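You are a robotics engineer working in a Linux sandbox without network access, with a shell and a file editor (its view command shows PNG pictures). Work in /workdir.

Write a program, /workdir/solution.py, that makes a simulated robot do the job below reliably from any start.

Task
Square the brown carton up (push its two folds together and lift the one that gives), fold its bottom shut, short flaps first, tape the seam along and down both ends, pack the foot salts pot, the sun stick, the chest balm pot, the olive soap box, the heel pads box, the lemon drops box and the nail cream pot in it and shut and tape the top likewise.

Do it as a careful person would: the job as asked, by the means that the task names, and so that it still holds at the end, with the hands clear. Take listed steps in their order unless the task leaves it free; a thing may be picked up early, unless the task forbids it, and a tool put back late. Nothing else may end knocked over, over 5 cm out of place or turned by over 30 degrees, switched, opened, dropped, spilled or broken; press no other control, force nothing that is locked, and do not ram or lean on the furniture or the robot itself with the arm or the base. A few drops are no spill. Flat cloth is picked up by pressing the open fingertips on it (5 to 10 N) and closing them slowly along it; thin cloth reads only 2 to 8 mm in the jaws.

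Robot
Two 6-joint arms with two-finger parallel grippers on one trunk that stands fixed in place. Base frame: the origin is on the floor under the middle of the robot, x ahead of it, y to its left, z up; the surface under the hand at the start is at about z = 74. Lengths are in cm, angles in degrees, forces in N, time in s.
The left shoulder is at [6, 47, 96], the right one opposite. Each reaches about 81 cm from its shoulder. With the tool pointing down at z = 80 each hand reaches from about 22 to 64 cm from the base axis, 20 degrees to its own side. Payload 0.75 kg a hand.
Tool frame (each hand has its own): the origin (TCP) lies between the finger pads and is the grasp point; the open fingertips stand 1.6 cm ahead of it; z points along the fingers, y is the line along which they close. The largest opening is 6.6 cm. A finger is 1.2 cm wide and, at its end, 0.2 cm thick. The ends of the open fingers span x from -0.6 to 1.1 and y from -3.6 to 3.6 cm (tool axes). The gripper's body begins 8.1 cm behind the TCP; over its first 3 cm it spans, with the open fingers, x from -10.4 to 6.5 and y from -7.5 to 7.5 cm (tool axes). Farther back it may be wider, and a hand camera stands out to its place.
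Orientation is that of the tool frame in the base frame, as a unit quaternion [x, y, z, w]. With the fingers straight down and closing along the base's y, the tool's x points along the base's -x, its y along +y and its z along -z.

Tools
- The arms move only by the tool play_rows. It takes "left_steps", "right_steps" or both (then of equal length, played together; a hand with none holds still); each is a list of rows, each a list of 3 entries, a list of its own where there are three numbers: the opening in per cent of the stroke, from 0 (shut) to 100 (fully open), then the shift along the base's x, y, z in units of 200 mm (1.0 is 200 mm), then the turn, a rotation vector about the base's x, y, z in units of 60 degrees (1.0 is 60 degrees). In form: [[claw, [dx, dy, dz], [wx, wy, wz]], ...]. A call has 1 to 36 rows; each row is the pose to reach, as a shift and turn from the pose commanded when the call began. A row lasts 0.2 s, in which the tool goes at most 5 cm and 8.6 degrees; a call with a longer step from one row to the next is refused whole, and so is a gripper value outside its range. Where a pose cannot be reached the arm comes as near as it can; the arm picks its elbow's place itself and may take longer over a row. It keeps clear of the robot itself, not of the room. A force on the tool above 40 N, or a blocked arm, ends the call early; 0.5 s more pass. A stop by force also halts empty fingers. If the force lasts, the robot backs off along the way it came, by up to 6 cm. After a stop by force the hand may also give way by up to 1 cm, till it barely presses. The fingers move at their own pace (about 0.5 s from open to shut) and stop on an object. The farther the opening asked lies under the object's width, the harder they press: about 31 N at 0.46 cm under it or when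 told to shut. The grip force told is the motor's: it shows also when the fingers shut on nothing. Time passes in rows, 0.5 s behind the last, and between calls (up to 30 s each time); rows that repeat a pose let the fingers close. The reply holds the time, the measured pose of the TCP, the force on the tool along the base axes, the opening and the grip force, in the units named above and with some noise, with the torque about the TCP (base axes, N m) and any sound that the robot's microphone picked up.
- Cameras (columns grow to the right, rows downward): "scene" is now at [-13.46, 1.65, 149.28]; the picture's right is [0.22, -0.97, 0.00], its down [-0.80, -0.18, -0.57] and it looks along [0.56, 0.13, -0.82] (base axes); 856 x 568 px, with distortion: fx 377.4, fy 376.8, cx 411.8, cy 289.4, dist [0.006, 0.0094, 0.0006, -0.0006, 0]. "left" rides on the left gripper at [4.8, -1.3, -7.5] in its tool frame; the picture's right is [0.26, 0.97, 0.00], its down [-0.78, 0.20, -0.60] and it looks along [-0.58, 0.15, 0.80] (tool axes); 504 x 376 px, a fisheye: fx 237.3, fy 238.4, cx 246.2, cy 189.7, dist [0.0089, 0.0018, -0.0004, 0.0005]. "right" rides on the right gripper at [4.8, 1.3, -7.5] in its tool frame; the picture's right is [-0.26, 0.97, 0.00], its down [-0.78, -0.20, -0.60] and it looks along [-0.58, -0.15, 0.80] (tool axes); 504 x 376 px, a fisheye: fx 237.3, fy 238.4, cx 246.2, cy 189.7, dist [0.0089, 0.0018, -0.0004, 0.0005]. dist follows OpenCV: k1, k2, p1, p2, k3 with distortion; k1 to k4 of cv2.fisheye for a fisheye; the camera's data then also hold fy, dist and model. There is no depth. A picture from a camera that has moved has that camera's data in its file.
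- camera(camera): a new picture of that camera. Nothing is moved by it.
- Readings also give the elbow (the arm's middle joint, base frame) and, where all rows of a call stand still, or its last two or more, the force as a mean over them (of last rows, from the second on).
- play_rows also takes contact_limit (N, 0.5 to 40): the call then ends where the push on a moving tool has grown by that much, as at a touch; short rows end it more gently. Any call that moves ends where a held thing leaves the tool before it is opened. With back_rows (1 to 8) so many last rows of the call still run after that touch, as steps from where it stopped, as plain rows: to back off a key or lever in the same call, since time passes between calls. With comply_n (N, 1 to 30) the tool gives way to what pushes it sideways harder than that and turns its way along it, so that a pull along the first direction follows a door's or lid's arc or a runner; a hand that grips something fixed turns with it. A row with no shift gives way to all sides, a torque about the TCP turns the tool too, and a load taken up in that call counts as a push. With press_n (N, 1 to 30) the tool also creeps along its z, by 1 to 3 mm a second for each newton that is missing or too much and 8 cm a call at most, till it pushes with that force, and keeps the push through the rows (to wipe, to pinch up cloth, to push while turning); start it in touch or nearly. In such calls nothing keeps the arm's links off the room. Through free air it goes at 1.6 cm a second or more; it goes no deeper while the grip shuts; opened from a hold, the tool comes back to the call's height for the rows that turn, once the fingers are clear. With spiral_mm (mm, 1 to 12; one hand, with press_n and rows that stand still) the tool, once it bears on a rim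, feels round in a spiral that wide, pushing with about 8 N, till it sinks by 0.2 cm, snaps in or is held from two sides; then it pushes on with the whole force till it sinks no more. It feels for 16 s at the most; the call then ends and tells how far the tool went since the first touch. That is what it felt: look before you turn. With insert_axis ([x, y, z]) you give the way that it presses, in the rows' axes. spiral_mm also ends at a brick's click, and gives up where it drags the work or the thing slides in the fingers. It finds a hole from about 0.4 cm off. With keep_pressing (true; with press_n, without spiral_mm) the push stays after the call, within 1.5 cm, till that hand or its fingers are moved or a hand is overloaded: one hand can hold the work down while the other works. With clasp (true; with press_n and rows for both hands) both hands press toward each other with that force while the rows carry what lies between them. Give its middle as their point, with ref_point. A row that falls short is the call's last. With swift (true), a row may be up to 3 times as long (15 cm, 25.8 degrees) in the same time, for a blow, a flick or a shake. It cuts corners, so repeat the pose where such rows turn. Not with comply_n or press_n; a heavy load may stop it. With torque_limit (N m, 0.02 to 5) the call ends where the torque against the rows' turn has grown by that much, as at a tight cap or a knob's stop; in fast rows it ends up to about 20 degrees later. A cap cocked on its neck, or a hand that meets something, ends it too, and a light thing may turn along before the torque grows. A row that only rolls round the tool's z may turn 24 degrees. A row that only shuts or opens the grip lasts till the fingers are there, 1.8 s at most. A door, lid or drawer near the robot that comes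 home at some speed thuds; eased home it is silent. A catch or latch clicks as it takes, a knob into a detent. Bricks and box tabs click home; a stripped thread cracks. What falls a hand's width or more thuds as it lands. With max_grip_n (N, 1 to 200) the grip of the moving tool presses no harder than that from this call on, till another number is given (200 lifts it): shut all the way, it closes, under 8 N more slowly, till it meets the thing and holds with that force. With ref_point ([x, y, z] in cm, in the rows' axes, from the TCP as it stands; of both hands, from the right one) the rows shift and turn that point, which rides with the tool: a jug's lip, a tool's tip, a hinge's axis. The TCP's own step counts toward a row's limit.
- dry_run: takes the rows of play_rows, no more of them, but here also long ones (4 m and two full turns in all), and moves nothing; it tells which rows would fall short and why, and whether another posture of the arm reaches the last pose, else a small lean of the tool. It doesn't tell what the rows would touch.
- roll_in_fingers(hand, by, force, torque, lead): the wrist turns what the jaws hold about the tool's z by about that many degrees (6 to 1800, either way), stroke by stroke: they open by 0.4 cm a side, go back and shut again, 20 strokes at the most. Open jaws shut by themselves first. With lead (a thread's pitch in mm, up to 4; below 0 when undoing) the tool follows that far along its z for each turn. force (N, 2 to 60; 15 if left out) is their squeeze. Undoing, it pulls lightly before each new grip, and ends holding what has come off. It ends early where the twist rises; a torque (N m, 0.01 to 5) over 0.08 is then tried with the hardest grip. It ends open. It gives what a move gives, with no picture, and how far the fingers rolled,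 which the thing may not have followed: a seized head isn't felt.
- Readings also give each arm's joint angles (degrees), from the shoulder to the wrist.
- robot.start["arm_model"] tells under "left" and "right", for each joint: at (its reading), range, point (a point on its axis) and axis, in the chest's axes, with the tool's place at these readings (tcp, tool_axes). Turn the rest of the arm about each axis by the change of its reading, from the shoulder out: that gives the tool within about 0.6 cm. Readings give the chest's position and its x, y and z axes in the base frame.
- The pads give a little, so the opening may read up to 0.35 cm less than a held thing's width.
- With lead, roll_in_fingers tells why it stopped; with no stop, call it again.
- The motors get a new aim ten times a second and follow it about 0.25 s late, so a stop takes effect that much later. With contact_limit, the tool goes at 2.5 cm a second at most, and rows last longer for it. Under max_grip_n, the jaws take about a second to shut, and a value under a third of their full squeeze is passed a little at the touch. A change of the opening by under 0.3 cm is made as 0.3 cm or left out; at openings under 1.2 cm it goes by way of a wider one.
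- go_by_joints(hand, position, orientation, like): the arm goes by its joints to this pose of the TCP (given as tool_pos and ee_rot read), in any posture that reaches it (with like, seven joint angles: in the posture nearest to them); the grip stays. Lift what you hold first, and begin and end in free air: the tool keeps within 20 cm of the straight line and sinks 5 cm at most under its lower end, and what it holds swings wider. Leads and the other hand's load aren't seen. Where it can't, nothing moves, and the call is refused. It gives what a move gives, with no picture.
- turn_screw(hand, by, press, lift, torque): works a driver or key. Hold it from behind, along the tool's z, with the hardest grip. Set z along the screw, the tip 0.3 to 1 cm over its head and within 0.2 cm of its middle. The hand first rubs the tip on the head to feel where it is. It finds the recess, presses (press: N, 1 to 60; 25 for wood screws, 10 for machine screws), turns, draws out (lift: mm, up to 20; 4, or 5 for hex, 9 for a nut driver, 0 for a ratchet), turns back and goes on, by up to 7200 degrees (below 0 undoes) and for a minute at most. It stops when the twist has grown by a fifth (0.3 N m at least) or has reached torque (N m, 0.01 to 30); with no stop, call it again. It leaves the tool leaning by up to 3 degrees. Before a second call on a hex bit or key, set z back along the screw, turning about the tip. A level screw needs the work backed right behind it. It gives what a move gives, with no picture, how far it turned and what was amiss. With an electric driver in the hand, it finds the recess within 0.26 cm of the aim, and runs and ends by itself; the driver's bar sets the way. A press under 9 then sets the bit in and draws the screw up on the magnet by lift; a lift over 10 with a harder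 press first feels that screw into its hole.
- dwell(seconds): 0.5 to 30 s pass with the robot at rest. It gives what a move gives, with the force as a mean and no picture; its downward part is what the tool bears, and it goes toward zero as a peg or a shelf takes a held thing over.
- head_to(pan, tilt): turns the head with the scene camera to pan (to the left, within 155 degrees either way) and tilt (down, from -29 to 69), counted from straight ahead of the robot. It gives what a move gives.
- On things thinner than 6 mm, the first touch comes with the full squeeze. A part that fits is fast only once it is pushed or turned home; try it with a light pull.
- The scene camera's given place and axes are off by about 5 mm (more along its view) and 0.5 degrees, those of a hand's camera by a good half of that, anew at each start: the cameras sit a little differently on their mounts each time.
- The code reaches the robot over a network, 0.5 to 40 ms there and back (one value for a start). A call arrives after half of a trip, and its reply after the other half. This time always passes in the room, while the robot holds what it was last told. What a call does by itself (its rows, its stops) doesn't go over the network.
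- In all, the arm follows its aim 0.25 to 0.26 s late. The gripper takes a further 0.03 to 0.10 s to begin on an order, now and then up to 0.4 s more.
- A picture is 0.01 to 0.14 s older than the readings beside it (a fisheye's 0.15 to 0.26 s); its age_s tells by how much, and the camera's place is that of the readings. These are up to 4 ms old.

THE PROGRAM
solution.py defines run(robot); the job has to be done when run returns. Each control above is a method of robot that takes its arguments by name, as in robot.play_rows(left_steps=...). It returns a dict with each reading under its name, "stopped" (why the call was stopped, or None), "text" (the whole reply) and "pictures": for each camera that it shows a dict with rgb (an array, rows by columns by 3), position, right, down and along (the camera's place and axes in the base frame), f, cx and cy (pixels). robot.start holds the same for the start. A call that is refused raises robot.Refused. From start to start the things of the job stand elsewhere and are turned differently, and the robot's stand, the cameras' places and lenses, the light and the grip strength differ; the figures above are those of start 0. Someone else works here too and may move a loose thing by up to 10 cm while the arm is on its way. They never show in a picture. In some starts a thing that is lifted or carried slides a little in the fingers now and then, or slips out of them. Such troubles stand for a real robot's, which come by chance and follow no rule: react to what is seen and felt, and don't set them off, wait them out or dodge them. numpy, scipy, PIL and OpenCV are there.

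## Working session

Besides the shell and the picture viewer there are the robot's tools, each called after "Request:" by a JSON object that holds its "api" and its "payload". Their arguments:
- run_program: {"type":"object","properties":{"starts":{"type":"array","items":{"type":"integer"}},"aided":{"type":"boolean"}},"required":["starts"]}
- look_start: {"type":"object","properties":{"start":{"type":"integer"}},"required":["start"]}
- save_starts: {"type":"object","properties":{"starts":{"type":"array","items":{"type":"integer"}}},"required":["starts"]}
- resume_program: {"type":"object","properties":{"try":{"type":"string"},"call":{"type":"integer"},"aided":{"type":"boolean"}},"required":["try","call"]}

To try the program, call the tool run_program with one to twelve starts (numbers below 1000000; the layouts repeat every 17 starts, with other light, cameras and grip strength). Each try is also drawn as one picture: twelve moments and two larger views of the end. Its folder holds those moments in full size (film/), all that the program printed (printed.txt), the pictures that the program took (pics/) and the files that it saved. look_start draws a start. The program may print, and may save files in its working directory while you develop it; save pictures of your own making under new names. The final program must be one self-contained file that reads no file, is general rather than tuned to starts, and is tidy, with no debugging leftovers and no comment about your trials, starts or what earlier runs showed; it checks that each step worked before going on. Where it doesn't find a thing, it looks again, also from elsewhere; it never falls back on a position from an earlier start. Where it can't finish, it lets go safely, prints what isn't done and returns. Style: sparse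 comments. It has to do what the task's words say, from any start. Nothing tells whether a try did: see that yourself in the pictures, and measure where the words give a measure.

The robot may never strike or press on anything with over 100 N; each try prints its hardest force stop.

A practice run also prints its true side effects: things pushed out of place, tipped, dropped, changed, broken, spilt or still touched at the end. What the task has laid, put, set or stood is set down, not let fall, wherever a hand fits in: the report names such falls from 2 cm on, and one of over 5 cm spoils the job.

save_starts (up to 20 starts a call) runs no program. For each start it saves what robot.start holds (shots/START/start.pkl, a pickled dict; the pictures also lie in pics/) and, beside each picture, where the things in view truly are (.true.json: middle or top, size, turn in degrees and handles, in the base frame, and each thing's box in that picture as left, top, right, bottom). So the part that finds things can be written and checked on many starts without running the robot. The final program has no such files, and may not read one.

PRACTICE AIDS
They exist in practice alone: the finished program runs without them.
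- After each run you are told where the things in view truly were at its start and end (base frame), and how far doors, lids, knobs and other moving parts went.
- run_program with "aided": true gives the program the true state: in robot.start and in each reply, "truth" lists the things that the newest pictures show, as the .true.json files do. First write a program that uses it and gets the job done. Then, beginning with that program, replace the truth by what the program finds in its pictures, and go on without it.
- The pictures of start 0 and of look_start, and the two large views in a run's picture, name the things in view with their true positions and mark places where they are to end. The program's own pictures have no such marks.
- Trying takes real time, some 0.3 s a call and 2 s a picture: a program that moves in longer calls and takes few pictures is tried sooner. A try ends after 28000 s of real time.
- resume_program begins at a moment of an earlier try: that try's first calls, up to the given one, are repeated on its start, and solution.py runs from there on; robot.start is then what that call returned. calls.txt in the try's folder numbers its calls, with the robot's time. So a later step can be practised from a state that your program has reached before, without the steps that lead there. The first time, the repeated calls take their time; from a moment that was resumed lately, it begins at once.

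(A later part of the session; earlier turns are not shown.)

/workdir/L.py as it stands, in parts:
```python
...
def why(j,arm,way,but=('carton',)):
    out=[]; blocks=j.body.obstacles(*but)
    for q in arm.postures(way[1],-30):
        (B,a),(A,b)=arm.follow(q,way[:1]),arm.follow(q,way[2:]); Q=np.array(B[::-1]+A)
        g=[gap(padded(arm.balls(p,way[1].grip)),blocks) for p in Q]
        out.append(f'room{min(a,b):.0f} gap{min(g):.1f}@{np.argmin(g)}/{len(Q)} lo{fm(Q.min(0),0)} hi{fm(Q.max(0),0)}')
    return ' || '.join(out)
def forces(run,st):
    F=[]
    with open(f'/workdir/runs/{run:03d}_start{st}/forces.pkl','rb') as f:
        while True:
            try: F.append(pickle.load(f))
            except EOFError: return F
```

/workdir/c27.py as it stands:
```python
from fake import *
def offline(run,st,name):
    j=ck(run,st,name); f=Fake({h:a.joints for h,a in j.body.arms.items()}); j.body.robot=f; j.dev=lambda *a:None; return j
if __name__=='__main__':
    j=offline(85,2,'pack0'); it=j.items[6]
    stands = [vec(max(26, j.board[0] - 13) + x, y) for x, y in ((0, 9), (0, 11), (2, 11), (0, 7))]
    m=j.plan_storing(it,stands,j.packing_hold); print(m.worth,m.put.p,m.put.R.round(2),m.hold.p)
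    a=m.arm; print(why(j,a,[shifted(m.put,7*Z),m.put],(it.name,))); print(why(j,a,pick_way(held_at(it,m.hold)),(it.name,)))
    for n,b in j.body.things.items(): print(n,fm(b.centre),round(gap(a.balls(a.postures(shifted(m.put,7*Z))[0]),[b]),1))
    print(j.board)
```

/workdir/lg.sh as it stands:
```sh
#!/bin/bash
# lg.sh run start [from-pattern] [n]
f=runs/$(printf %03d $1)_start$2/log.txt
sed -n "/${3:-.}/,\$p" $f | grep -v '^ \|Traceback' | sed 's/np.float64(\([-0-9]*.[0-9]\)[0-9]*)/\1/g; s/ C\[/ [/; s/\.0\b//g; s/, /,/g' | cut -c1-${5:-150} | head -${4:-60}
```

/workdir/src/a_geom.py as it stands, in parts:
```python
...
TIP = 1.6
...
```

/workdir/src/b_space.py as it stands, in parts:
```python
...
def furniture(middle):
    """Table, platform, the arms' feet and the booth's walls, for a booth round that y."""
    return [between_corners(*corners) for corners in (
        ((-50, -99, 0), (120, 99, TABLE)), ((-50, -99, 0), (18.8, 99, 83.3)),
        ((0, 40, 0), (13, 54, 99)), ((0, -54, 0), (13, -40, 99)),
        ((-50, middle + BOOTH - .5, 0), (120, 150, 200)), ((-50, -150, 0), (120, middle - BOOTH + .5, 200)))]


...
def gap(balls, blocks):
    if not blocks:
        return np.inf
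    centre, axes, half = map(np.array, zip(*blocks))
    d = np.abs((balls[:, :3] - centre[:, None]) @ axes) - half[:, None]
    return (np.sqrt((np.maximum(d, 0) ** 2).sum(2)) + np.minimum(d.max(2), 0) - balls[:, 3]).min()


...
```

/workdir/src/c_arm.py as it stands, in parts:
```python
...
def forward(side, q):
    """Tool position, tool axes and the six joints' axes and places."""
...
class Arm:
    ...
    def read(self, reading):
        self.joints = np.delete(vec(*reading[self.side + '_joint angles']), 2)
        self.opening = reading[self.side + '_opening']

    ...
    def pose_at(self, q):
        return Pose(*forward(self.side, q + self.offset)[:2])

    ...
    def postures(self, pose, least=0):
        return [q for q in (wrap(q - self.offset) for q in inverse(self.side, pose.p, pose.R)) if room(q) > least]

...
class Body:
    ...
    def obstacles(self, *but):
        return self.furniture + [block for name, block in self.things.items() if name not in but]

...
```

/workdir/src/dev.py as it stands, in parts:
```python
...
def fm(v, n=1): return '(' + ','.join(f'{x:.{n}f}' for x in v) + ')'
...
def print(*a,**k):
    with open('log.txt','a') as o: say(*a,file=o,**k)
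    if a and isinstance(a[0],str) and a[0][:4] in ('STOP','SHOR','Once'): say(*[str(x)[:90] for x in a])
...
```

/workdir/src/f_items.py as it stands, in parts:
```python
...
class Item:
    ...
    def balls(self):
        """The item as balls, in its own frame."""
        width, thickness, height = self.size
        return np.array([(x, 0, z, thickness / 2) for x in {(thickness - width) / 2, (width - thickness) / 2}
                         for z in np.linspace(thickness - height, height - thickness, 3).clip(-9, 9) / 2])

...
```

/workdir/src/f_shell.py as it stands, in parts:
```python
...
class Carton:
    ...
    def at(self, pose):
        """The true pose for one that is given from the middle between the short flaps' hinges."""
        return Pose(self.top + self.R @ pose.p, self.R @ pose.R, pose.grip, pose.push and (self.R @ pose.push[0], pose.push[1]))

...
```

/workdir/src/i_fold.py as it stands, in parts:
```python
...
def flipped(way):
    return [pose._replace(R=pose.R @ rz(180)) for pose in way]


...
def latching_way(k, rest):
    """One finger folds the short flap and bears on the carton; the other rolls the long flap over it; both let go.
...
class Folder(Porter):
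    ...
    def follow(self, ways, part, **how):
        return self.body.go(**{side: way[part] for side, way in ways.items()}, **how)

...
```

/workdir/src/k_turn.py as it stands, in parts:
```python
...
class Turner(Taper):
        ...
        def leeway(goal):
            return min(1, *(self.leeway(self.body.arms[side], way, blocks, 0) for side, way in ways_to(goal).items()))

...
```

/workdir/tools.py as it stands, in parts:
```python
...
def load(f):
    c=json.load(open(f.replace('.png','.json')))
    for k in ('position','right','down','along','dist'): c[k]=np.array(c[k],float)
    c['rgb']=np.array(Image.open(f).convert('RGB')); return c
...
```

```bash
cd /workdir && cat src/j_tape.py; cat e2.py; cat src/dev.py | head -130
```

```text
# ---------------------------------------------------------------- the tape gun

ROLLER, HANDLE, NOSE, BALANCE = vec(13.75, -5, 77.8), vec(-4.3, -1.85, 77.8), vec(15.5, -5, BOARD), vec(3.2, -1, 77.6)
DROOP, GUN_WEIGHT = 40, 4.2
GUN_BALLS = vec(*((3.75 + 3 * cos(a), .95 + 3 * sin(a), 77.8, 2.9) for a in range(0, 360, 45)), (13.75, -5, 77.8, 2.6),
                (11, -1, 77.8, 2.8), *((x, -1.85, 77.8, 2) for x in (-14, -11, -8)))
HANGING_EDGES = joined(ring(3.75, .95, 80.2, 5.3, 14, STEP), ring(3.75, .95, 80.2, 3.6, 12, EITHER), ring(14, -5, 80.3, 1.4, 6, STEP), edges([
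    ((-15, -2.8, 76.4), (-3, -2.8, 76.4), STEP, 6), ((-15, -1, 79.1), (-9, -1, 79.1), STEP, 3), ((-15.4, -1, 76.6), (-15.4, -1, 79), STEP, 1)]))

# The roller's place along the seam and its height, the gun's lean, and the push along and down. Under 45 degrees the blade cuts.
BESIDE = (-18, 1, 8)
TO_THE_WALL = ((-14.5, -4.2, 15), (-12.5, -4.2, 15, 4), (-11.8, -4.2, 15, 9), (-11.8, -3, 15, 9))
UP_THE_WALL = ((-11.8, 0, 15, 9), (-12.5, 1, 15, 3))
ONTO_THE_TOP = ((-12.3, 3, 15), (-9.5, 3.2, 25), (-9.5, 1.8, 30, 0, 8), (-8.5, 1.8, 30, 3, 8), (-3, 1.8, 30, 3, 8))
ALONG_THE_TOP = ((7, 1.7, 36, 3, 8), (12.6, 1.5, 48, 3, 8))
ROUND_THE_EDGE = ((13.5, 2.6, 54), (15, 1.5, 66), (14.6, -1.6, 68))
DOWN_THE_WALL = ((13.5, -1.1, 68), (12.2, -.9, 68, -9), (12.2, -2.4, 68, -9, 3))
CUT, TAIL = ((12.2, 0, 68, -9), (12.2, 0, 38, -8), (14, 0, 38)), 2.2
AWAY = ((18, -2, 35), (17, 7, 25))


def gun_hold(droop):
    """The tool's pose as seen from the roller, when the gun droops so far in the jaws."""
    return Pose(HANDLE - ROLLER, ry(-droop) @ rz(180) @ DOWN, 0)


def raising_way(gun, roll, aside):
    """Lifts the handle while the nose rests: first the gun swivels in the jaws, then the hand tips along."""
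    handle, way = rz(gun[2]) @ HANDLE + (*gun[:2], 0), []
    for t in np.linspace(0, 1, 6):
        G = rz(gun[2] - 25 * t) @ ry(DROOP * t / .6)
        way.append(Pose(vec(*handle[:2] + (0, aside * t), BOARD + G[2] @ (HANDLE - NOSE)),
                        G @ rx(roll * (1 - t)) @ gun_hold(min(DROOP * t / .6, DROOP)).R, 0))
    return way + [shifted(way[-1], vec(0, aside / 3.5, 5))]


def find_hold(view, tool, hold):
    """How the gun hangs in the jaws, if it is near this hold."""
    def changed(x):
        R = turn((0, x[3], x[4]))
        return hold._replace(p=hold.p - x[:3], R=R @ hold.R)

    def model(x):
        held = changed(x)
        points = (HANGING_EDGES.points - ROLLER - held.p) @ held.R @ tool.R.T + tool.p
        return [sketch(view, HANGING_EDGES._replace(points=points))]

    x, score = best_search(model, [(.8, 0, 0, droop, 0) for droop in (0, -8, 8)], (1, .2, .5, 4, 1.5), 12)
    return changed(x) if score.sum() > 7 else None


class Taper(Folder):
    def rolling(self, y, z, lean, along=0, down=0):
        lean = min(lean, self.steepest)
        G, hold = rx(-lean) @ rz(180) @ ry(90), self.gun_hold
        push = (vec(0, along, -down), -hold.p @ hold.R) if along or down else None
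        return self.carton.at(Pose(vec(max(0, lean - 38) / 75, y, z) + G @ hold.p, G @ hold.R, 0, push))

    def roller(self):
        """Where the roller is on the carton."""
        tool, hold = self.right.pose, self.gun_hold
        return (tool.p - tool.R @ hold.R.T @ hold.p - self.carton.top) @ self.carton.R

    def roll(self, steps, speed=.8):
        """Returns the sounds that it made."""
        self.body.sounds = []
        if not self.body.move(self.right, [self.rolling(*step) for step in steps], speed=speed, spin=5, hold=1):
            raise Failed('the tape gun was stopped')
        heard = list(self.body.sounds)  #D gunlog(self, steps[-1])
        return heard

    def plan_strip(self):
        """Settles how far the gun leans at the left wall, where the arm's reach ends."""
        for self.steepest in (68, 64, 60, 56):
            way = [self.rolling(*step) for step in (BESIDE, *TO_THE_WALL, *ONTO_THE_TOP, *ALONG_THE_TOP, *ROUND_THE_EDGE, *DOWN_THE_WALL, *AWAY)]
            if self.leeway(self.right, way, self.body.obstacles('carton', *GUN_PARTS), 0) > 1:
                return
        raise Failed('the seam is out of reach')

    def gun_way(self):
        hold, blocks = gun_hold(DROOP), self.body.obstacles(*GUN_PARTS)[2:]
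        hanging = carried(GUN_BALLS, Pose(-HANDLE @ hold.R, hold.R.T))
        ways = [raising_way(self.gun, -roll, aside) + [self.rolling(*BESIDE)] for aside in (7, 5, 3) for roll in range(11)]
        return self.roomiest(self.right, [pinch_way(way[0], STROKE, 9) + way for way in ways], .8, GUN_PARTS,
                             lambda way: min(gap(carried(hanging, pose), blocks) for pose in filled(way[4:])) - .4)

    def take_gun(self):
        body, arm, self.gun_hold = self.body, self.right, gun_hold(DROOP)
        for _ in range(4):
            self.approach(right=self.gun_way())
            was = self.gun
            self.note_gun(find_gun([body.look(), body.look(arm)], was))  #D print('gun', was, self.gun)
            if math.dist(was[:2], self.gun[:2]) < 1:
                break
        if self.gun_home is None or math.dist(self.gun_home[:2], self.gun[:2]) > 3:
            self.gun_home = self.gun
        way = self.gun_way()
        body.move(arm, way[:2], speed=1.5, options=FIRM)
        body.move(arm, way[2])
        if not 1.7 < arm.opening < 2.9:
            body.move(arm, way[1::-1], speed=1.5)
            raise Failed('the hand missed the tape gun')
        arm.load = GUN_WEIGHT / 2, np.zeros(3)
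        body.move(arm, way[3:6], speed=1.2, options={'max_grip_n': 10}, hold=1)
        body.move(arm, way[5], options=FIRM, hold=2)
        body.move(arm, way[6:8], speed=1.2, spin=5)
        arm.load = GUN_WEIGHT, (BALANCE - HANDLE) @ self.gun_hold.R
        body.move(arm, way[8:], speed=2, spin=6)

    def put_gun_back(self):
        body, arm = self.body, self.right
        roller = self.roller()
        if abs(roller[0]) < 6 and roller[1] > -17:
            side = np.sign(roller[1]) * 2.5 * (roller[2] < 1)
            self.roll([(roller[1] + side, roller[2] + .5, 25), (roller[1] + side, 7, 25), (-18, 7, 10), BESIDE], 2.5)
        self.gun = self.gun_home + ((self.gun_hold.p - gun_hold(DROOP).p)[0], 0, 0)
        self.gun_hold = gun_hold(DROOP)
        way = self.gun_way()
        body.move(arm, way[:7:-1], speed=2.5, spin=6)
        body.settle(arm)
        arm.load = GUN_WEIGHT / 2, np.zeros(3)
        body.move(arm, way[7:1:-1], speed=1.2, spin=5)
        arm.empty()
        body.move(arm, way[1])
        body.move(arm, way[0], speed=2)
        self.note_gun(self.gun_home)

    def lay_strip(self):
        """One strip up the right wall, along the seam and down the left wall; says whether it ran unbroken."""
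        body, arm = self.body, self.right
        body.settle(arm)
        hold = find_hold(body.look(), arm.pose, self.gun_hold)
        if hold is None:
            raise Failed('the tape gun is not to be seen in the hand')
        self.gun_hold = hold  #D print('hold', hold.p - gun_hold(DROOP).p, turn_of(hold.R @ gun_hold(DROOP).R.T))
        self.plan_strip()  #D print('steepest', self.steepest)
        self.roll(TO_THE_WALL[:1], 2)
        body.settle(arm)
        self.roll(TO_THE_WALL[1:])
        heard = [self.roll(UP_THE_WALL), self.roll(ONTO_THE_TOP)]
        if 'rip' not in heard[1]:
            return False
        self.hold_down(HOLDING, (-1, 2.5, 2.8), (5.5, 0, 2.8), (5.5, 0, .9), (5.5, 0, .9, 20))
        heard.append(self.roll(ALONG_THE_TOP))
        self.roll(ROUND_THE_EDGE)
        trailing = np.clip(self.roller()[2] - ROUND_THE_EDGE[-1][1], -1, 1.5)
        heard.append(self.roll([(y, z - trailing, *rest) for y, z, *rest in DOWN_THE_WALL]))
        for down in (5, 7):
            if self.roller()[2] > -TAIL:
                self.roll([(12.2, -2.6 - trailing, 68, -9, down)])
        depth = min(self.roller()[2], -TAIL)
        for more in (0, 8):
            if 'snap' in self.roll([(y, depth, lean - more * (lean < 45), *push) for y, _, lean, *push in CUT]):
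                break
        self.roll(AWAY, 2)
        return all('rip' in sounds and 'snap' not in sounds for sounds in heard)

    def tape_seen(self):
        """At which places of the strip there is tape to be seen."""
        views, carton = [self.look()], self.carton
        for arm in (self.left, self.right):
            outward = arm.sign * carton.R[:, 1]
            views.append(self.peek(arm, carton.top + LONG * outward, distance=12, side=unit(outward + Z)))
        return np.any([carton.taped(view) for view in views], 0)

    def seal(self):
        """Folds the upper end shut and tapes it."""
        for tries_left in range(5, -1, -1):
            if self.carton.shut:
                taped = self.tape_seen()  #D print(self.strips, taped * 1)
                if taped.all() and (any(self.strips) or len(self.strips) > 1):
                    return
                if not taped[2:-2].any():
                    self.reopened()
            if not tries_left:
                raise Failed('the seam does not get taped')
            if self.carton.shut:
                self.approach(left=[self.carton.at(over_flaps(*step)) for step in ((0, 3, 8), HOLDING)])
                self.press_shut()
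            else:
                self.make_ready_to_fold()
                if not self.fold_flaps():
                    self.reopened()
                    continue
            views = self.see_carton(self.right)
            if self.carton.gapes(views):
                self.reopened()
                continue
            self.take_gun()  #D gunlog(self, 'ready')
            self.strips.append(self.lay_strip())
            self.put_gun_back()
            self.lift_off()
            self.see_carton()
def run(robot):
    global END,JOB
    robot=Spy(robot); j=restore(STATE,robot) if STATE else Job(robot); JOB=j; S=j.stages(); j.stage=getattr(j,'stage',0)
    for k,v in vars(Job(robot)).items(): vars(j).setdefault(k,v)
    for it in j.items: vars(it).setdefault('lost_at',None)
    try:
        while j.stage<min(len(S),UNTIL):
            END='top' if j.stage>4 else 'bottom'; print('==',S[j.stage][0]); t=j.do(S[j.stage][1])
            if t: raise t
            j.stage+=1; save(j,f's{j.stage}')
    except Exception as e:
        import traceback; print(traceback.format_exc()); say('FAILED',j.stage,repr(e),[f.name for f in traceback.extract_tb(e.__traceback__)][1:])
    say('stage',j.stage,'call',robot.n,f'cpu {time.process_time():.0f}')
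import pickle, base64, zlib
np.set_printoptions(precision=2, suppress=True, linewidth=160)
def fm(v, n=1): return '(' + ','.join(f'{x:.{n}f}' for x in v) + ')'
say=print
def print(*a,**k):
    with open('log.txt','a') as o: say(*a,file=o,**k)
    if a and isinstance(a[0],str) and a[0][:4] in ('STOP','SHOR','Once'): say(*[str(x)[:90] for x in a])
class Spy:
    """dev wrapper: keeps the newest truth, logs everything"""
    def __init__(s, robot): s.merge = None; s._r = robot; s.start = robot.start; s.Refused = robot.Refused; s.T = {}; s.last = robot.start; s.n = CALL0; s.tag = ''; s.note(robot.start)
    def note(s, r):
        if r.get('truth'): s.T = {t['name'].replace('brown carton ', ''): t for t in r['truth']}
        if s.merge is not None and r.get('truth'): s.merge.update(s.T)
        if 'time_s' in r: s.last = r
    def __getattr__(s, k):
        f = getattr(s._r, k)
        def g(**a):
            r = f(**a); s.n += 1; s.note(r)
            if r.get('stopped'): print('STOP', s.n, r['stopped'][:150])
            for key in r:
                if 'reach' in key: print('SHORT', s.n, key[:10], r[key])
            if k == 'camera':
                c = r['pictures'][a['camera']]
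                with open('shots.pkl', 'ab') as o: pickle.dump((s.n, s.tag, a['camera'], {**c, 'rgb': cv2.imencode('.png', c['rgb'])[1]}, r.get('truth'), {k: v for k, v in s.last.items() if k not in ('pictures', 'text', 'truth')}), o)
            return r
        return g
def flatten(o,seen):
    if isinstance(o,(Spy,View)): return None
    if isinstance(o,tuple) and hasattr(o,'_fields'): return ('#T',type(o).__name__,[flatten(x,seen) for x in o])
    if type(o).__name__ in globals() and hasattr(o,'__dict__') and not isinstance(o,np.ndarray):
        if id(o) in seen: return ('#R',id(o))
        seen.add(id(o)); return ('#O',type(o).__name__,id(o),{k:flatten(v,seen) for k,v in o.__dict__.items() if not callable(v)})
    if isinstance(o,dict): return {k:flatten(v,seen) for k,v in o.items()}
    if isinstance(o,(list,tuple)): return type(o)(flatten(x,seen) for x in o)
    return o
def unflatten(o,seen):
    if isinstance(o,tuple) and o and isinstance(o[0],str) and o[0][:1]=='#':
        if o[0]=='#T': return globals()[o[1]](*[unflatten(x,seen) for x in o[2]])
        if o[0]=='#R': return seen[o[1]]
        x=seen[o[2]]=object.__new__(globals()[o[1]]); x.__dict__.update({k:unflatten(v,seen) for k,v in o[3].items()}); return x
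    if isinstance(o,dict): return {k:unflatten(v,seen) for k,v in o.items()}
    if isinstance(o,(list,tuple)): return type(o)(unflatten(x,seen) for x in o)
    return o
def save(j,name): pickle.dump((j.body.robot.n,flatten(j,set())),open(f'ck_{name}.pkl','wb'))
def restore(blob,robot):
    j=unflatten(pickle.loads(zlib.decompress(base64.b64decode(blob)))[1],{}); j.body.robot=robot; return j
def flaps(b):
    return ' '.join(f"{''.join(w[0] for w in n.split()[:2])}={t['now']:.0f}" for n, t in sorted(b.robot.T.items()) if 'flap' in n)
def tbox(b, end='bottom'):
    T = b.robot.T; P = {k: vec(*T[f'{k} {end} flap']['pivot']) for k in ('left', 'right', 'front', 'back') if f'{k} {end} flap' in T}
    if 'left' in P and 'right' in P: c = (P['left'] + P['right']) / 2; n = unit((P['left'] - P['right']) * vec(1, 1, 0))
    else: c = (P['front'] + P['back']) / 2 - .4 * Z; n = unit(np.cross(Z, P['back'] - P['front']))
    return c, n * np.sign(n @ vec(-.5, 1, 0))
def guntrue(b):
    t = b.robot.T['red tape gun']; h = vec(*t['handles'][0]); d = unit(vec(*t['centre']) - h)
    w = unit(np.cross(d, -b.right.pose.R[:, 1])); u = turn(-10.2 * w) @ d; G = np.column_stack([u, np.cross(w, u), w])
    return h + 23.5 * u - 3.3 * G[:, 1], G
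END='bottom'
def tcart(T):
    """true state from the truth list: walls and flaps"""
    s=''
    for n in ('left wall','right wall'):
        if n in T: s=f"a={T[n]['now']:.0f}"; break
    else:
        if 'back wall' in T: s=f"a={180-T['back wall']['now']:.0f}"
    s+=' '+' '.join(f"{''.join(w[0] for w in n.split()[:2])}={t['now']:.0f}" for n,t in sorted(T.items()) if 'flap' in n and (abs(t['now'])>1.5 or END in n))
    if 'brown carton' in T: t=T['brown carton']; s+=f" C{t['centre']} y{t['yaw']} t{t['tilt']}"
    return s
def dev(j,tag,cam='scene'):
    r=j.body.robot; r.tag=tag; r.camera(camera=cam)
    print(r.n,tag,*[f"{a.side[0]}{fm(a.pose.p-a.aim.p)}o{a.opening:.1f}" for a in (j.left,j.right)],tcart(r.T),*j.body.sounds); j.body.sounds=[]
Job.dev=dev
_see=Folder.see_carton
def see_logged(j,*arms):
    r=j.body.robot; r.tag='seen'; r.merge={}; c=_see(j,*arms); T,r.merge=r.merge,None; print(r.n,'seen',fm(j.carton.numbers),f'{j.score:.0f} |',tcart(T)); arms or save(j,f'c{r.n}'); return c
Folder.see_carton=see_logged
def seen(j,*arms): return j.see_carton(*arms)
def gunlog(j,tag):
    r=j.body.robot; r.tag=str(tag); r.camera(camera='scene'); c=j.carton; a=j.right; h=j.gun_hold
    s=f'{r.n} {tag} read{fm((a.pose.p+a.pose.R@(-h.p@h.R)-c.top)@c.R)}'
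    try:
        c1,n1=tbox(j.body,END)
        if 'left '+END+' flap' not in r.T and not ('front '+END+' flap' in r.T): raise KeyError
        j.tb=c1,n1
    except KeyError: c1,n1=getattr(j,'tb',(c.top,c.R[:,1]))
    if 'red tape gun' in r.T:
        o,G=guntrue(j.body); B=np.column_stack([np.cross(n1,Z),n1,Z]); u=G[:,0]@B; ut=G[:,0]@a.pose.R
        s+=f' true{fm((o-c1)@B)} lean{atan(-u[1],-u[2]):.0f} side{57*u[0]:.0f} droop{atan(ut[2],ut[0]):.0f} box{fm(((c1-c.top)@c.R)[:2])}'
    print(s,flaps(j.body)[:17],*j.body.sounds); j.body.sounds=[]
_take=Body.take
def take_logged(s,reply):
    row=[]
    for h,a in s.arms.items():
        q=np.delete(vec(*reply[h+'_joint angles']),2); qc=min(inverse(h,a.sent.p,a.sent.R) or [q],key=lambda x:np.abs(wrap(x-q)).max())
        if h+'_ft_force' in reply: row.append((h,q,wrap(qc-q),vec(*reply[h+'_ft_force']),vec(*reply[h+'_wrist_torque']),a.aim.push))
    if isinstance(s.robot,Spy):
        with open('forces.pkl','ab') as o: pickle.dump((s.robot.n,reply['stopped'],row),o)
    return _take(s,reply)
Body.take=take_logged
_track=Item.track
def track_logged(it,view):
    was=it.centre; ok=_track(it,view); JOB and itemlog(JOB,it,was,ok); return ok
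Item.track=track_logged; JOB=None
def itemlog(j,it,was,ok):
    r=j.body.robot; t=r.T.get(it.name); R=j.carton.R if j.carton else np.eye(3)
    print(r.n,it.name[:4],ok,f'{it.score:.2f}',fm(it.centre),'seen',fm((it.centre-was)@R),f'tilt{it.tilt:.0f}',*(['true',fm((vec(*t['centre'])+(CX,0,0)-was)@R),f"tilt{t['tilt']}"] if t else []))
CX=-.3
def cartonlog(j,c,score,views):
    r=j.body.robot; print(r.n,'carton',fm(c.numbers),f'{score:.0f}',r.T.get('inside',{}).get('top'),r.T.get('inside',{}).get('yaw'))
def holdlog(j,it,arm,hold,h):
    r=j.body.robot; P=arm.pose; a,b=it.held(P,hold),it.held(P,h); t=r.T.get(it.name)
    print(r.n,'hold',it.name[:4],f'{it.score:.2f} o{arm.opening:.1f}',fm((b.centre-a.centre)@P.R),f'tilt{b.tilt:.0f}',*(['true',fm((vec(*t['centre'])+(CX,0,0)-a.centre)@P.R),f"tilt{t['tilt']}"] if t else []))
_pers=Porter.persevere
def pers(j,*a):
    ok=_pers(j,*a); save(j,f'c{j.body.robot.n}'); return ok
Porter.persevere=pers
def safe(f):
    def g(*a):
        try: return f(*a)
        except Exception as e: print('logger',f.__name__,repr(e))
    return g
itemlog,holdlog,cartonlog,gunlog,tcart=map(safe,(itemlog,holdlog,cartonlog,gunlog,tcart)); Job.dev=safe(dev)
_inspect=Bench.inspect
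def inspect_logged(j,it,view):
    r=j.body.robot; r.tag='inspect'; ok=_inspect(j,it,view); t=r.T.get(it.name); print(r.n,'inspect',it.name[:4],ok,fm(it.centre),f'tilt{it.tilt:.0f}',*([t['centre'],t['tilt']] if t else [])); return ok
Bench.inspect=inspect_logged
```

```bash
cd /workdir && ./lg.sh 104 11 '^7[0-9][0-9] ' 60 170 | tail -40; cat c57.py
```

```text
700 carton (41.3,-12.1,46.1,0,-48.6,1.5,-48.8,-0.3) 46 [41.7,-12.2,75.7] -44
709 oliv False 0.10 (39,-5.6,79.3) seen (0.3,0.5,-0.2) tilt0 true (0.1,-0.3,-0) tilt0
715 sun  True 0.89 (36.2,-54.3,77.9) seen (0,0.1,0) tilt0 true (-0.1,0.2,0) tilt0
722 hold sun  0.96 o3.5 (-0,0,1) tilt1 true (-0.3,0.1,0.1) tilt1
723 carton (41.3,-12,46,0,-47.5,1.7,-48.9,-0.6) 53 [41.7,-12.2,75.7] -44
731 sun  False 0.51 (42.2,-12.7,79.5) seen (-0,1.9,-0.1) tilt0 true (0,1.3,-0.3) tilt6
== folding and taping its top
740 in l(0.2,-0.1,0.7)o0 r(0,-0,-0)o0 a=90 bb=90 bt=-51 fb=90 ft=-47 lt=0 rt=-0 [47.1,-6.7,80.1] y-44 t90
742 bent l(1.5,1,0.6)o0 r(-0.1,0,0)o0 a=90 bb=90 bt=13 ft=13 lt=0 rt=-0 [47.9,-6,80.1] y-45 t90
750 seen (42,-11.2,45.7,0,-5.4,0.8,-7.4,-1.4) 115 | a=90 bb=90 bt=-7 ft=-5 lt=0 rt=-0 [47.9,-6,80.1] y-45 t90
760 arc l(0.5,-0.1,1.5)o6.6 r(-0.5,1.3,0.8)o6.5 a=90 bt=-7 fb=90 lt=102 rb=90 rt=104 [47.9,-6,80.1] y-45 t90
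762 roll l(0.8,0.5,0.2)o4 r(-1.2,1.8,-0.1)o4 a=90 bt=62 fb=90 ft=-5 lt=100 rb=90 rt=98 [47.8,-6.4,80.1] y-46 t90
764 left out l(-0,0,0.1)o6.6 r(-1.2,1.7,-0.2)o4 a=90 bt=62 fb=90 ft=-5 lt=88 rb=90 rt=98 [47.9,-6.4,80.1] y-46 t90
770 seen (41.9,-11.6,44.9,0,-5.7,85.4,63.5,96.2) 73 | a=90 bt=62 fb=90 ft=-5 lt=88 rb=90 rt=98 [47.9,-6.5,80.1] y-46 t90
775 swept l(0.4,0.1,0.6)o0 r(-1.1,1.6,-0.1)o4 a=90 bt=62 fb=90 ft=39 lt=88 rb=90 rt=98 [47.9,-6.5,80.1] y-46 t90
refit (41.9,-11.7,45.6,1.2,41.2,88,60.2,95)
779 across l(0.1,-0.4,2.3)o0 r(-1.1,1.5,-0.2)o4.1 a=90 bt=62 fb=90 ft=53 lt=88 rt=98 [48,-6.6,80.1] y-46 t90
781 right out l(0.2,-0.5,2.3)o0 r(0,-0,-0.3)o6.6 a=90 bt=53 fb=90 ft=53 lt=87 rt=88 [48,-6.6,80.1] y-46 t90
STOP 782 stopped in row 3 (left hand): the force on the tool passed its limit at 40 N (the readings are from after the stop); the commanded pose is now the mea
783 lowered l(0,0,0)o0 r(0,0,0)o6.6 a=90 bt=47 fb=90 ft=51 lt=87 rt=87 [48.4,-7.3,80.1] y-46 t90
STOP 786 stopped in row 3 (left hand): the force on the tool passed its limit at 40 N (the readings are from after the stop); the commanded pose is now the mea
787 lowered l(0,0,0)o0 r(0,0,0)o6.6 a=90 bt=47 fb=90 ft=51 lt=87 rt=87 [48.4,-7.5,80.1] y-47 t90
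STOP 790 stopped in row 3 (left hand): the force on the tool passed its limit at 40 N (the readings are from after the stop); the commanded pose is now the mea
791 lowered l(0,0,0)o0 r(0,0,0)o6.6 a=90 bt=42 fb=90 ft=49 lt=87 rt=87 [48.7,-7.9,80.1] y-47 t90
801 seen (42.5,-12.9,43,1.2,11.7,76.3,15.9,77.3) 115 | a=90 bt=15 fb=90 ft=12 lt=80 rb=90 rt=78 [48.7,-7.9,80.1] y-47 t90
SHORT 807 left hand  row 23 (row 23: the arm would meet the robot's body; short by 0.4 cm and 0 degrees)
817 seen (44,-16.9,50.6,1.2,10.7,75.8,14.4,77.6) 109 | a=90 bt=14 ft=11 lt=80 rb=90 rt=77 [49.4,-11.2,80.1] y-40 t90
832 seen (43.9,-16.9,50.5,1.2,10.6,73.7,14.5,77.2) 110 | a=90 bt=14 ft=11 lt=80 rb=90 rt=77 [49.4,-11.2,80.1] y-40 t90
Once more: the arms have no room to move the carton.
847 seen (43.9,-16.9,50.6,1.2,10.6,74.8,14.6,77.8) 109 | a=90 bt=14 ft=11 lt=80 rb=90 rt=77 [49.4,-11.2,80.1] y-40 t90
Once more: the arms have no room to move the carton.
862 seen (43.9,-16.9,50.6,1.2,10.6,74.6,14.6,77.7) 110 | a=90 bt=14 ft=11 lt=80 rb=90 rt=77 [49.4,-11.2,80.1] y-40 t90
Once more: the arms have no room to move the carton.
<run_path>.Failed: the arms have no room to move the carton

from c27 import *
j=offline(104,11,'c801'); c=j.carton; print(c.numbers, j.gun)
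for arm,flap in ((j.left,LEFT),(j.right,RIGHT)):
    way=[c.at(p) for p in latching_way(arm.sign,c.flaps[flap])]
    for w in (way,flipped(way)): print(arm.side,round(j.leeway(arm,w,j.body.obstacles('carton'),0),1),why(j,arm,w)[:200])
j.gun_hold=gun_hold(DROOP)
for j.steepest in (68,64,60,56):
    way = [j.rolling(*step) for step in (BESIDE, *TO_THE_WALL, *ONTO_THE_TOP, *ALONG_THE_TOP, *ROUND_THE_EDGE, *DOWN_THE_WALL, *AWAY)]
    print(j.steepest,why(j,j.right,way,('carton',*GUN_PARTS))[:200])
```

```bash
cd /workdir && cat L.py | head -80; cat c27.py; sed -n 800,812p runs/104_start11/calls.txt | cut -c1-200; grep -h "robot's body" runs/*/log.txt | cut -c1-120 | sort | uniq -c | sort -rn | head -20
```

```text
import glob
import re
exec(re.sub(r'(?m)^( *)#D ',r'\1',''.join(open(f).read() for f in sorted(glob.glob('/workdir/src/[a-y]_*.py')))).replace('  #D ','; '))
CALL0=0
exec(open('/workdir/src/dev.py').read())
print=say
from PIL import Image
from mont import mont
def shots(run):
    run=glob.glob(f'/workdir/runs/{str(run).zfill(3)}*')[0]; out=[]
    with open(run+'/shots.pkl','rb') as f:
        while True:
            try: n,tag,cam,c,tr,r=pickle.load(f)
            except EOFError: return out
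            c['rgb']=cv2.imdecode(c['rgb'],1); out.append((n,tag,cam,c,tr,r))
import tools
def view(S,target=(36,-9,92),f=700,w=504,h=376,cols=3):
    mont([tools.upright(s[3],list(target),f=f,w=w,h=h) if s[2]=='scene' else Image.fromarray(s[3]['rgb']).resize((w,h)) for s in S],'/workdir/v/a.png',cols,labels=[f'{s[0]} {s[1]}' for s in S])
HAND=np.array([(0,3.6,1.6),(0,-3.6,1.6)]+[(x,y,z) for x in (-2.5,2.5) for y in (-7.5,7.5) for z in (-8.1,-11)]+[(6.5,y,z) for y in (-2,2) for z in (-7.5,-11)]+[(-10.4,y,z) for y in (-3,3) for z in (-9,-15)]+[(x,y,-20) for x in (-4,4) for y in (-4,4)])
def clear(P):
    W=P.p+HAND@P.R.T; plat=np.maximum(W[:,0]-18.5,W[:,2]-83.3).min()
    return min(plat,(W[2:,2]-74.9).min())
def track(side,way,q=None,first=None):
    Q=[]
    for P in way:
        S=postures(side,P.p,P.R)
        if not S: return None
        q=(S[first or 0] if q is None else min(S,key=lambda s:np.abs(s-q).max())); Q.append(q)
    return np.array(Q)
def marg(side,way):
    best=-99
    for f in (0,1):
        Q=track(side,way,first=f)
        if Q is not None: best=max(best,min(min(room(q) for q in Q),60-np.abs(np.diff(Q,axis=0)).max() if len(Q)>1 else 99))
    return best
def yawn(y): return vec(-sin(y),cos(y),0)

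def shots(run,start=None):
    run=sorted(glob.glob(f'/workdir/runs/{str(run).zfill(3)}_start{"*" if start is None else start}'))[0]; out=[]
    with open(run+'/shots.pkl','rb') as f:
        while True:
            try: n,tag,cam,c,tr,r=pickle.load(f)
            except EOFError: return out
            c['rgb']=cv2.imdecode(c['rgb'],1); out.append((n,tag,cam,c,tr,r))
def ortho(v,x0,x1,y0,y1,z,ppc=10,F=None):
    xs=x1-np.arange(int((x1-x0)*ppc))/ppc; ys=y1-np.arange(int((y1-y0)*ppc))/ppc
    A,B=np.meshgrid(xs,ys,indexing='ij'); P=np.stack([A,B,np.full(A.shape,z)],-1)
    if F is not None: P=F[0]+P@F[1].T
    uv=v.project(P).astype(np.float32)
    return cv2.remap(v.rgb,uv[...,0],uv[...,1],cv2.INTER_CUBIC)
def draw(d,s=None,scale=1):
    im=cv2.resize(d.view.rgb,None,fx=scale,fy=scale,interpolation=cv2.INTER_CUBIC)
    for i,m in enumerate(d.pixels[:,1]):
        if not d.shown[i] or np.abs(m).max()>3000: continue
        m=(m+.5)*scale-.5; cv2.circle(im,tuple(int(x*4) for x in m),5,(0,255,0) if s is None or s[i]>.25 else (255,0,255),-1,cv2.LINE_AA,2)
    return Image.fromarray(im)
def ck(run,start,name='ready'):
    return unflatten(pickle.load(open(f'/workdir/runs/{run:03d}_start{start}/ck_{name}.pkl','rb'))[1],{})
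def trueview(j,s):
    v=View(s[3]); cam=s[2]
    v.p,v.R=v.nudged(j.body.head) if cam=='scene' else j.body.arms[cam].eye(v,np.delete(vec(*s[5][cam+'_joint angles']),2)); return v
import json
def truth(st):
    T={}
    for f in sorted(glob.glob(f'/workdir/shots/{st%17}/pics/*.true.json')):
        for t in json.load(open(f))['things']: T[t['name']]=t
    return T
def calibrated(st):
    from fake import Fake
    j=Job(Fake()); b=j.body; j.board,j.flat,b.head,A=pickle.load(open(f'/workdir/runs/063_start{st}/cal.pkl','rb'))
    for h,(o,m) in A.items(): b.arms[h].offset,b.arms[h].mount=o,m
    return j
def crop(v,c,half=24,ppc=12):
    a=unit(c-v.p); r=unit(np.cross(a,Z)); d=np.cross(a,r); n=int(2*half*ppc); t=(np.arange(n)-n/2)/ppc
    P=c+t[None,:,None]*r+t[:,None,None]*d; uv=v.project(P).astype(np.float32)
    im=cv2.remap(v.rgb,uv[...,0],uv[...,1],cv2.INTER_CUBIC)
    def to(px):
        R=v.rays(px.reshape(-1,2)); W=v.p+R*(((c-v.p)@a)/(R@a))[:,None]-c
        return np.column_stack([W@r,W@d])*ppc+n/2
    return im,to
from fake import *
def offline(run,st,name):
    j=ck(run,st,name); f=Fake({h:a.joints for h,a in j.body.arms.items()}); j.body.robot=f; j.dev=lambda *a:None; return j
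if __name__=='__main__':
    j=offline(85,2,'pack0'); it=j.items[6]
    stands = [vec(max(26, j.board[0] - 13) + x, y) for x, y in ((0, 9), (0, 11), (2, 11), (0, 7))]
    m=j.plan_storing(it,stands,j.packing_hold); print(m.worth,m.put.p,m.put.R.round(2),m.hold.p)
    a=m.arm; print(why(j,a,[shifted(m.put,7*Z),m.put],(it.name,))); print(why(j,a,pick_way(held_at(it,m.hold)),(it.name,)))
    for n,b in j.body.things.items(): print(n,fm(b.centre),round(gap(a.balls(a.postures(shifted(m.put,7*Z))[0]),[b]),1))
    print(j.board)
800 1188.7 s camera
801 1189.1 s camera
802 1194.0 s play_rows
803 1194.7 s play_rows
804 1197.0 s play_rows
805 1197.7 s play_rows
806 1198.4 s play_rows
807 1203.5 s play_rows
808 1207.1 s play_rows
809 1211.0 s play_rows
810 1212.0 s go_by_joints
811 1212.7 s play_rows
812 1214.6 s play_rows
      1 SHORT 807 left hand  row 23 (row 23: the arm would meet the robot's body; short by 0.4 cm and 0.0 degrees)
```

```bash
cd /workdir && cat > c58.py <<'E'
from c27 import *
j=offline(104,11,'c801'); c=j.carton
F=[]
with open('runs/104_start11/forces.pkl','rb') as f:
    while True:
        try: F.append(pickle.load(f))
        except EOFError: break
for n,st,row in F:
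    if 802<=n<=810:
        for h,q,e,f,t,p in row:
            a=j.body.arms[h]; P=a.pose_at(q); L=(P.p+TIP*P.R[:,2]-c.top)@c.R
            print(n,h,fm(q,0),fm(e),fm(f,0),fm(P.p),'tip',fm(L),'wrist',fm(forward(h,q)[3][3]),'elbow',fm(forward(h,q)[3][2]), 'x',fm(P.R[:,0],2))
E
python c58.py; grep -rh "robot's body\|robot itself" runs/*/printed.txt | cut -c1-150| sort | uniq -c | sort -rn | head
```

```text
802 left (78,17,103,-77,24,-45) (0.1,-0.2,0.3,-1.3,-0.6,1.2) (-0,-1,3) (26.1,-4.5,97.1) tip (-6.3,16.0,11.4) wrist (14.1,7.4,107.9) elbow (8.9,32.8,122.9) x (0.77,0.20,0.60)
802 right (10,-2,88,12,92,-76) (0.1,-1.2,-0.5,0.1,0.0,-0.1) (6,2,1) (40.1,-37.0,108.2) tip (-18.1,-15.8,21.8) wrist (40.5,-41.0,127.9) elbow (11.0,-46.1,126.2) x (-0.00,-0.99,-0.17)
803 left (78,17,103,-77,24,-45) (0.1,-0.3,0.2,-1.0,-0.2,1.1) (0,-2,3) (26.0,-4.6,96.9) tip (-6.5,16.0,11.2) wrist (14.1,7.4,107.8) elbow (8.9,32.8,122.9) x (0.77,0.19,0.60)
803 right (10,-2,88,12,92,-76) (0.1,-1.2,-0.5,0.1,0.0,-0.1) (6,0,-0) (40.1,-37.0,108.2) tip (-18.1,-15.8,21.8) wrist (40.5,-41.0,127.9) elbow (11.0,-46.1,126.2) x (-0.00,-0.99,-0.17)
804 left (78,17,103,-77,24,-45) (0.1,-0.3,0.1,-1.0,-0.2,1.1) (0,-2,2) (26.0,-4.6,96.9) tip (-6.4,16.0,11.2) wrist (14.1,7.4,107.7) elbow (8.9,32.8,122.9) x (0.77,0.19,0.60)
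804 right (4,46,53,50,115,-73) (-0.1,-0.2,-1.2,0.8,0.5,0.4) (-14,-0,-2) (49.6,-30.1,97.4) tip (-6.5,-16.0,11.8) wrist (61.2,-43.4,108.2) elbow (31.6,-45.3,112.7) x (-0.26,-0.76,-0.59)
805 left (78,17,103,-77,24,-45) (0.1,-0.3,0.1,-1.0,-0.2,1.1) (-1,-1,2) (26.0,-4.6,96.9) tip (-6.4,16.0,11.2) wrist (14.1,7.4,107.7) elbow (8.9,32.8,122.9) x (0.77,0.19,0.60)
805 right (4,46,52,50,115,-73) (-0.1,-0.4,-0.7,0.7,0.3,0.4) (-14,-1,-1) (49.7,-30.1,97.5) tip (-6.5,-16.1,11.8) wrist (61.3,-43.4,108.2) elbow (31.6,-45.3,112.6) x (-0.26,-0.76,-0.59)
806 left (78,16,103,-78,24,-43) (0.0,-1.8,0.1,-1.1,-0.1,1.0) (1,-7,-3) (26.0,-4.6,97.5) tip (-6.5,16.0,11.9) wrist (14.0,7.5,108.2) elbow (8.8,33.1,123.1) x (0.78,0.21,0.59)
806 right (4,46,52,51,115,-72) (0.0,-0.6,-0.6,0.5,0.2,-0.0) (-14,-1,-1) (49.7,-29.9,97.7) tip (-6.4,-16.0,12.0) wrist (61.3,-43.4,108.3) elbow (31.7,-45.3,112.6) x (-0.27,-0.75,-0.60)
807 left (73,40,85,-94,18,-31) (-0.2,2.1,0.7,0.4,-0.3,2.8) (-6,12,23) (32.5,-11.6,87.9) tip (-6.4,6.4,2.2) wrist (20.4,0.8,98.1) elbow (13.1,24.3,115.2) x (0.76,0.18,0.63)
807 right (12,42,80,50,93,-88) (1.0,2.0,0.4,-1.7,-1.1,1.6) (2,-5,28) (43.6,-23.4,87.7) tip (-6.4,-7.0,2.0) wrist (55.0,-37.0,98.3) elbow (30.1,-42.1,114.2) x (-0.24,-0.74,-0.63)
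808 left (78,19,106,-80,22,-37) (0.4,-4.5,-3.1,1.4,1.4,-5.4) (2,-8,-4) (25.9,-3.5,93.3) tip (-5.8,17.0,7.5) wrist (14.2,8.0,105.0) elbow (9.2,31.9,122.4) x (0.80,0.21,0.56)
808 right (5,47,58,47,113,-73) (-0.9,-2.5,-5.7,4.1,2.4,0.5) (3,0,-5) (48.4,-29.9,94.2) tip (-7.4,-15.1,8.5) wrist (60.8,-42.5,104.9) elbow (31.8,-44.9,112.2) x (-0.29,-0.80,-0.53)
809 left (37,-1,97,11,76,-46) (3.3,0.3,-12.3,-5.1,9.0,3.9) (1,-1,-5) (33.6,22.0,103.5) tip (16.9,31.4,17.1) wrist (34.2,25.9,123.0) elbow (10.3,43.8,126.1) x (-0.20,0.96,-0.21)
809 right (5,47,57,47,113,-73) (-0.9,-2.4,-5.6,4.1,2.3,0.5) (3,-0,-4) (48.4,-29.9,94.3) tip (-7.4,-15.1,8.7) wrist (60.8,-42.5,105.0) elbow (31.8,-44.9,112.3) x (-0.29,-0.80,-0.53)
810 left (40,-0,86,6,84,-42) (0.1,-0.6,-1.6,-0.1,0.4,0.4) (-6,5,-5) (33.9,21.2,108.3) tip (16.7,30.6,21.9) wrist (33.4,24.0,128.1) elbow (10.5,43.2,126.0) x (-0.17,0.97,-0.16)
810 right (5,47,57,47,113,-73) (-0.9,-2.4,-5.5,4.1,2.3,0.5) (4,-0,-4) (48.5,-29.9,94.4) tip (-7.3,-15.1,8.7) wrist (60.8,-42.5,105.1) elbow (31.8,-44.9,112.3) x (-0.29,-0.80,-0.53)
      1 STOP stopped in row 20 (left hand): the arm was blocked (arm near the robot's body); the comman
      1 SHORT 807 left hand  row 23 (row 23: the arm would meet the robot's body; short by 0.4 cm and 0.0 degrees)
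```

```bash
cd /workdir && cat > c58.py <<'E'
from c27 import *
j=offline(104,11,'c801'); c=j.carton; a=j.left
for rest in (76,0):
  way=[c.at(p) for p in latching_way(1,rest)]
  for w in (way,flipped(way)):
    print(rest,'leeway',round(j.leeway(a,w,j.body.obstacles('carton'),0),2), 'x',fm(w[0].R[:,0]))
    for q in a.postures(w[0]):
        Q,least=a.follow(q,w[1:])
        g=[gap(a.balls(p),[j.body.furniture[2]]) for p in Q]
        print('   ',fm(q,0),round(least),fm(g[::2]))
E
python c58.py; grep -h STOP runs/104_start11/log.txt | head -1; python - <<'E'
import re
t=open('/workdir/runs/104_start11/printed.txt').read(); print(len(t))
E
grep -rh "near the robot's body" runs/*/printed.txt runs/*/log.txt | head -3 | cut -c1-200; grep -rl "near the robot's body" runs/*/printed.txt
```

```text
76 leeway 0.63 x (-0.8,-0.2,-0.6)
    (78,16,103,-78,24,137) -99 (12.8,7.4,6.2,5.4,5.8,6.2,5.5,6.7)
    (78,16,103,102,-29,-43) 29 (12.8,7.4,6.2,5.4,5.8,6.2,5.5,6.7,6.4,7.0,7.0,9.1,12.7)
76 leeway 0.63 x (0.8,0.2,0.6)
    (78,16,103,-78,24,-43) 29 (12.8,6.5,5.2,4.0,3.8,3.6,3.0,5.0,6.4,7.0,7.0,9.1,12.7)
    (78,16,103,102,-29,137) -99 (12.8,6.5,5.2,4.0,3.8,3.6,3.0,5.0)
0 leeway 0.02 x (-0.4,0.4,-0.8)
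    (79,20,102,-82,24,97) -99 (10.6,6.3,7.0,6.9,6.2,5.2,3.9,3.8,4.4,5.5,6.6)
    (79,20,102,98,-29,-83) 25 (10.6,6.3,7.0,6.9,6.2,5.2,3.9,3.8,4.4,5.5,6.6,6.4,7.0,7.0,9.1,12.7)
0 leeway -2.62 x (0.4,-0.4,0.8)
    (79,20,102,-82,24,-83) 25 (8.4,4.0,4.0,2.9,1.1,-0.2,-1.9,-1.1,0.8,3.0,5.0,6.4,7.0,7.0,9.1,12.7)
    (79,20,102,98,-29,97) -99 (8.4,4.0,4.0,2.9,1.1,-0.2,-1.9,-1.1,0.8,3.0,5.0)
STOP 782 stopped in row 3 (left hand): the force on the tool passed its limit at 40 N (the readings are from after the stop); the commanded pose is now the mea
772
STOP stopped in row 20 (left hand): the arm was blocked (arm near the robot's body); the comman
runs/041_start3/printed.txt
```

```bash
cd /workdir && cat > c58.py <<'E'
from c27 import *
j=offline(104,11,'c801'); c=j.carton
for a in (j.left,j.right):
 for rest in (76,0):
  way=[c.at(p) for p in latching_way(a.sign,rest)]
  for w in (way,flipped(way)):
    print(a.side,rest,'leeway',round(j.leeway(a,w,j.body.obstacles('carton'),0),2), why(j,a,w)[:250])
E
python c58.py; grep -n "def why" -A14 L.py; grep -n "things" src/f_items.py src/l_pack.py src/k_turn.py
```

```text
left 76 leeway 0.63 room-99 gap0.7@15/16 lo(71,16,85,-97,17,137) hi(78,41,103,-78,24,176) || room29 gap0.6@18/26 lo(71,16,85,78,-29,-43) hi(78,41,104,104,-22,23)
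left 76 leeway 0.63 room29 gap0.6@18/26 lo(71,16,85,-102,17,-43) hi(78,41,104,-76,24,23) || room-99 gap0.7@15/16 lo(71,16,85,83,-29,137) hi(78,41,103,102,-23,176)
left 0 leeway 0.02 room-99 gap0.0@12/22 lo(72,20,81,-100,17,97) hi(79,45,102,-82,24,176) || room25 gap0.0@12/32 lo(71,16,81,78,-29,-83) hi(79,45,104,104,-22,23)
left 0 leeway -2.62 room25 gap-2.6@14/32 lo(71,16,81,-102,17,-83) hi(79,45,104,-76,24,23) || room-99 gap-2.6@14/22 lo(72,20,81,80,-29,97) hi(79,45,102,98,-23,176)
right 76 leeway 1.69 room10 gap2.0@12/26 lo(4,42,50,48,93,-86) hi(13,49,80,51,116,-37) || room-13 gap2.0@12/26 lo(4,42,50,-132,-118,94) hi(13,49,80,-129,-95,143)
right 76 leeway 1.69 room10 gap2.0@12/26 lo(4,42,50,48,93,94) hi(13,49,80,51,116,143) || room-13 gap2.0@12/26 lo(4,42,50,-132,-118,-86) hi(13,49,80,-129,-95,-37)
right 0 leeway 1.05 room10 gap1.0@12/32 lo(4,39,50,47,89,-134) hi(13,49,84,51,116,-37) || room-13 gap1.0@12/32 lo(4,39,50,-133,-118,46) hi(13,49,84,-129,-92,143)
right 0 leeway 0.59 room10 gap0.6@13/32 lo(4,39,50,47,89,46) hi(13,49,84,51,116,143) || room-13 gap0.6@13/32 lo(4,39,50,-133,-118,-134) hi(13,49,84,-129,-92,-37)
92:def why(j,arm,way,but=('carton',)):
93-    out=[]; blocks=j.body.obstacles(*but)
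94-    for q in arm.postures(way[1],-30):
95-        (B,a),(A,b)=arm.follow(q,way[:1]),arm.follow(q,way[2:]); Q=np.array(B[::-1]+A)
96-        g=[gap(padded(arm.balls(p,way[1].grip)),blocks) for p in Q]
97-        out.append(f'room{min(a,b):.0f} gap{min(g):.1f}@{np.argmin(g)}/{len(Q)} lo{fm(Q.min(0),0)} hi{fm(Q.max(0),0)}')
98-    return ' || '.join(out)
99-def forces(run,st):
100-    F=[]
101-    with open(f'/workdir/runs/{run:03d}_start{st}/forces.pkl','rb') as f:
102-        while True:
103-            try: F.append(pickle.load(f))
104-            except EOFError: return F
```

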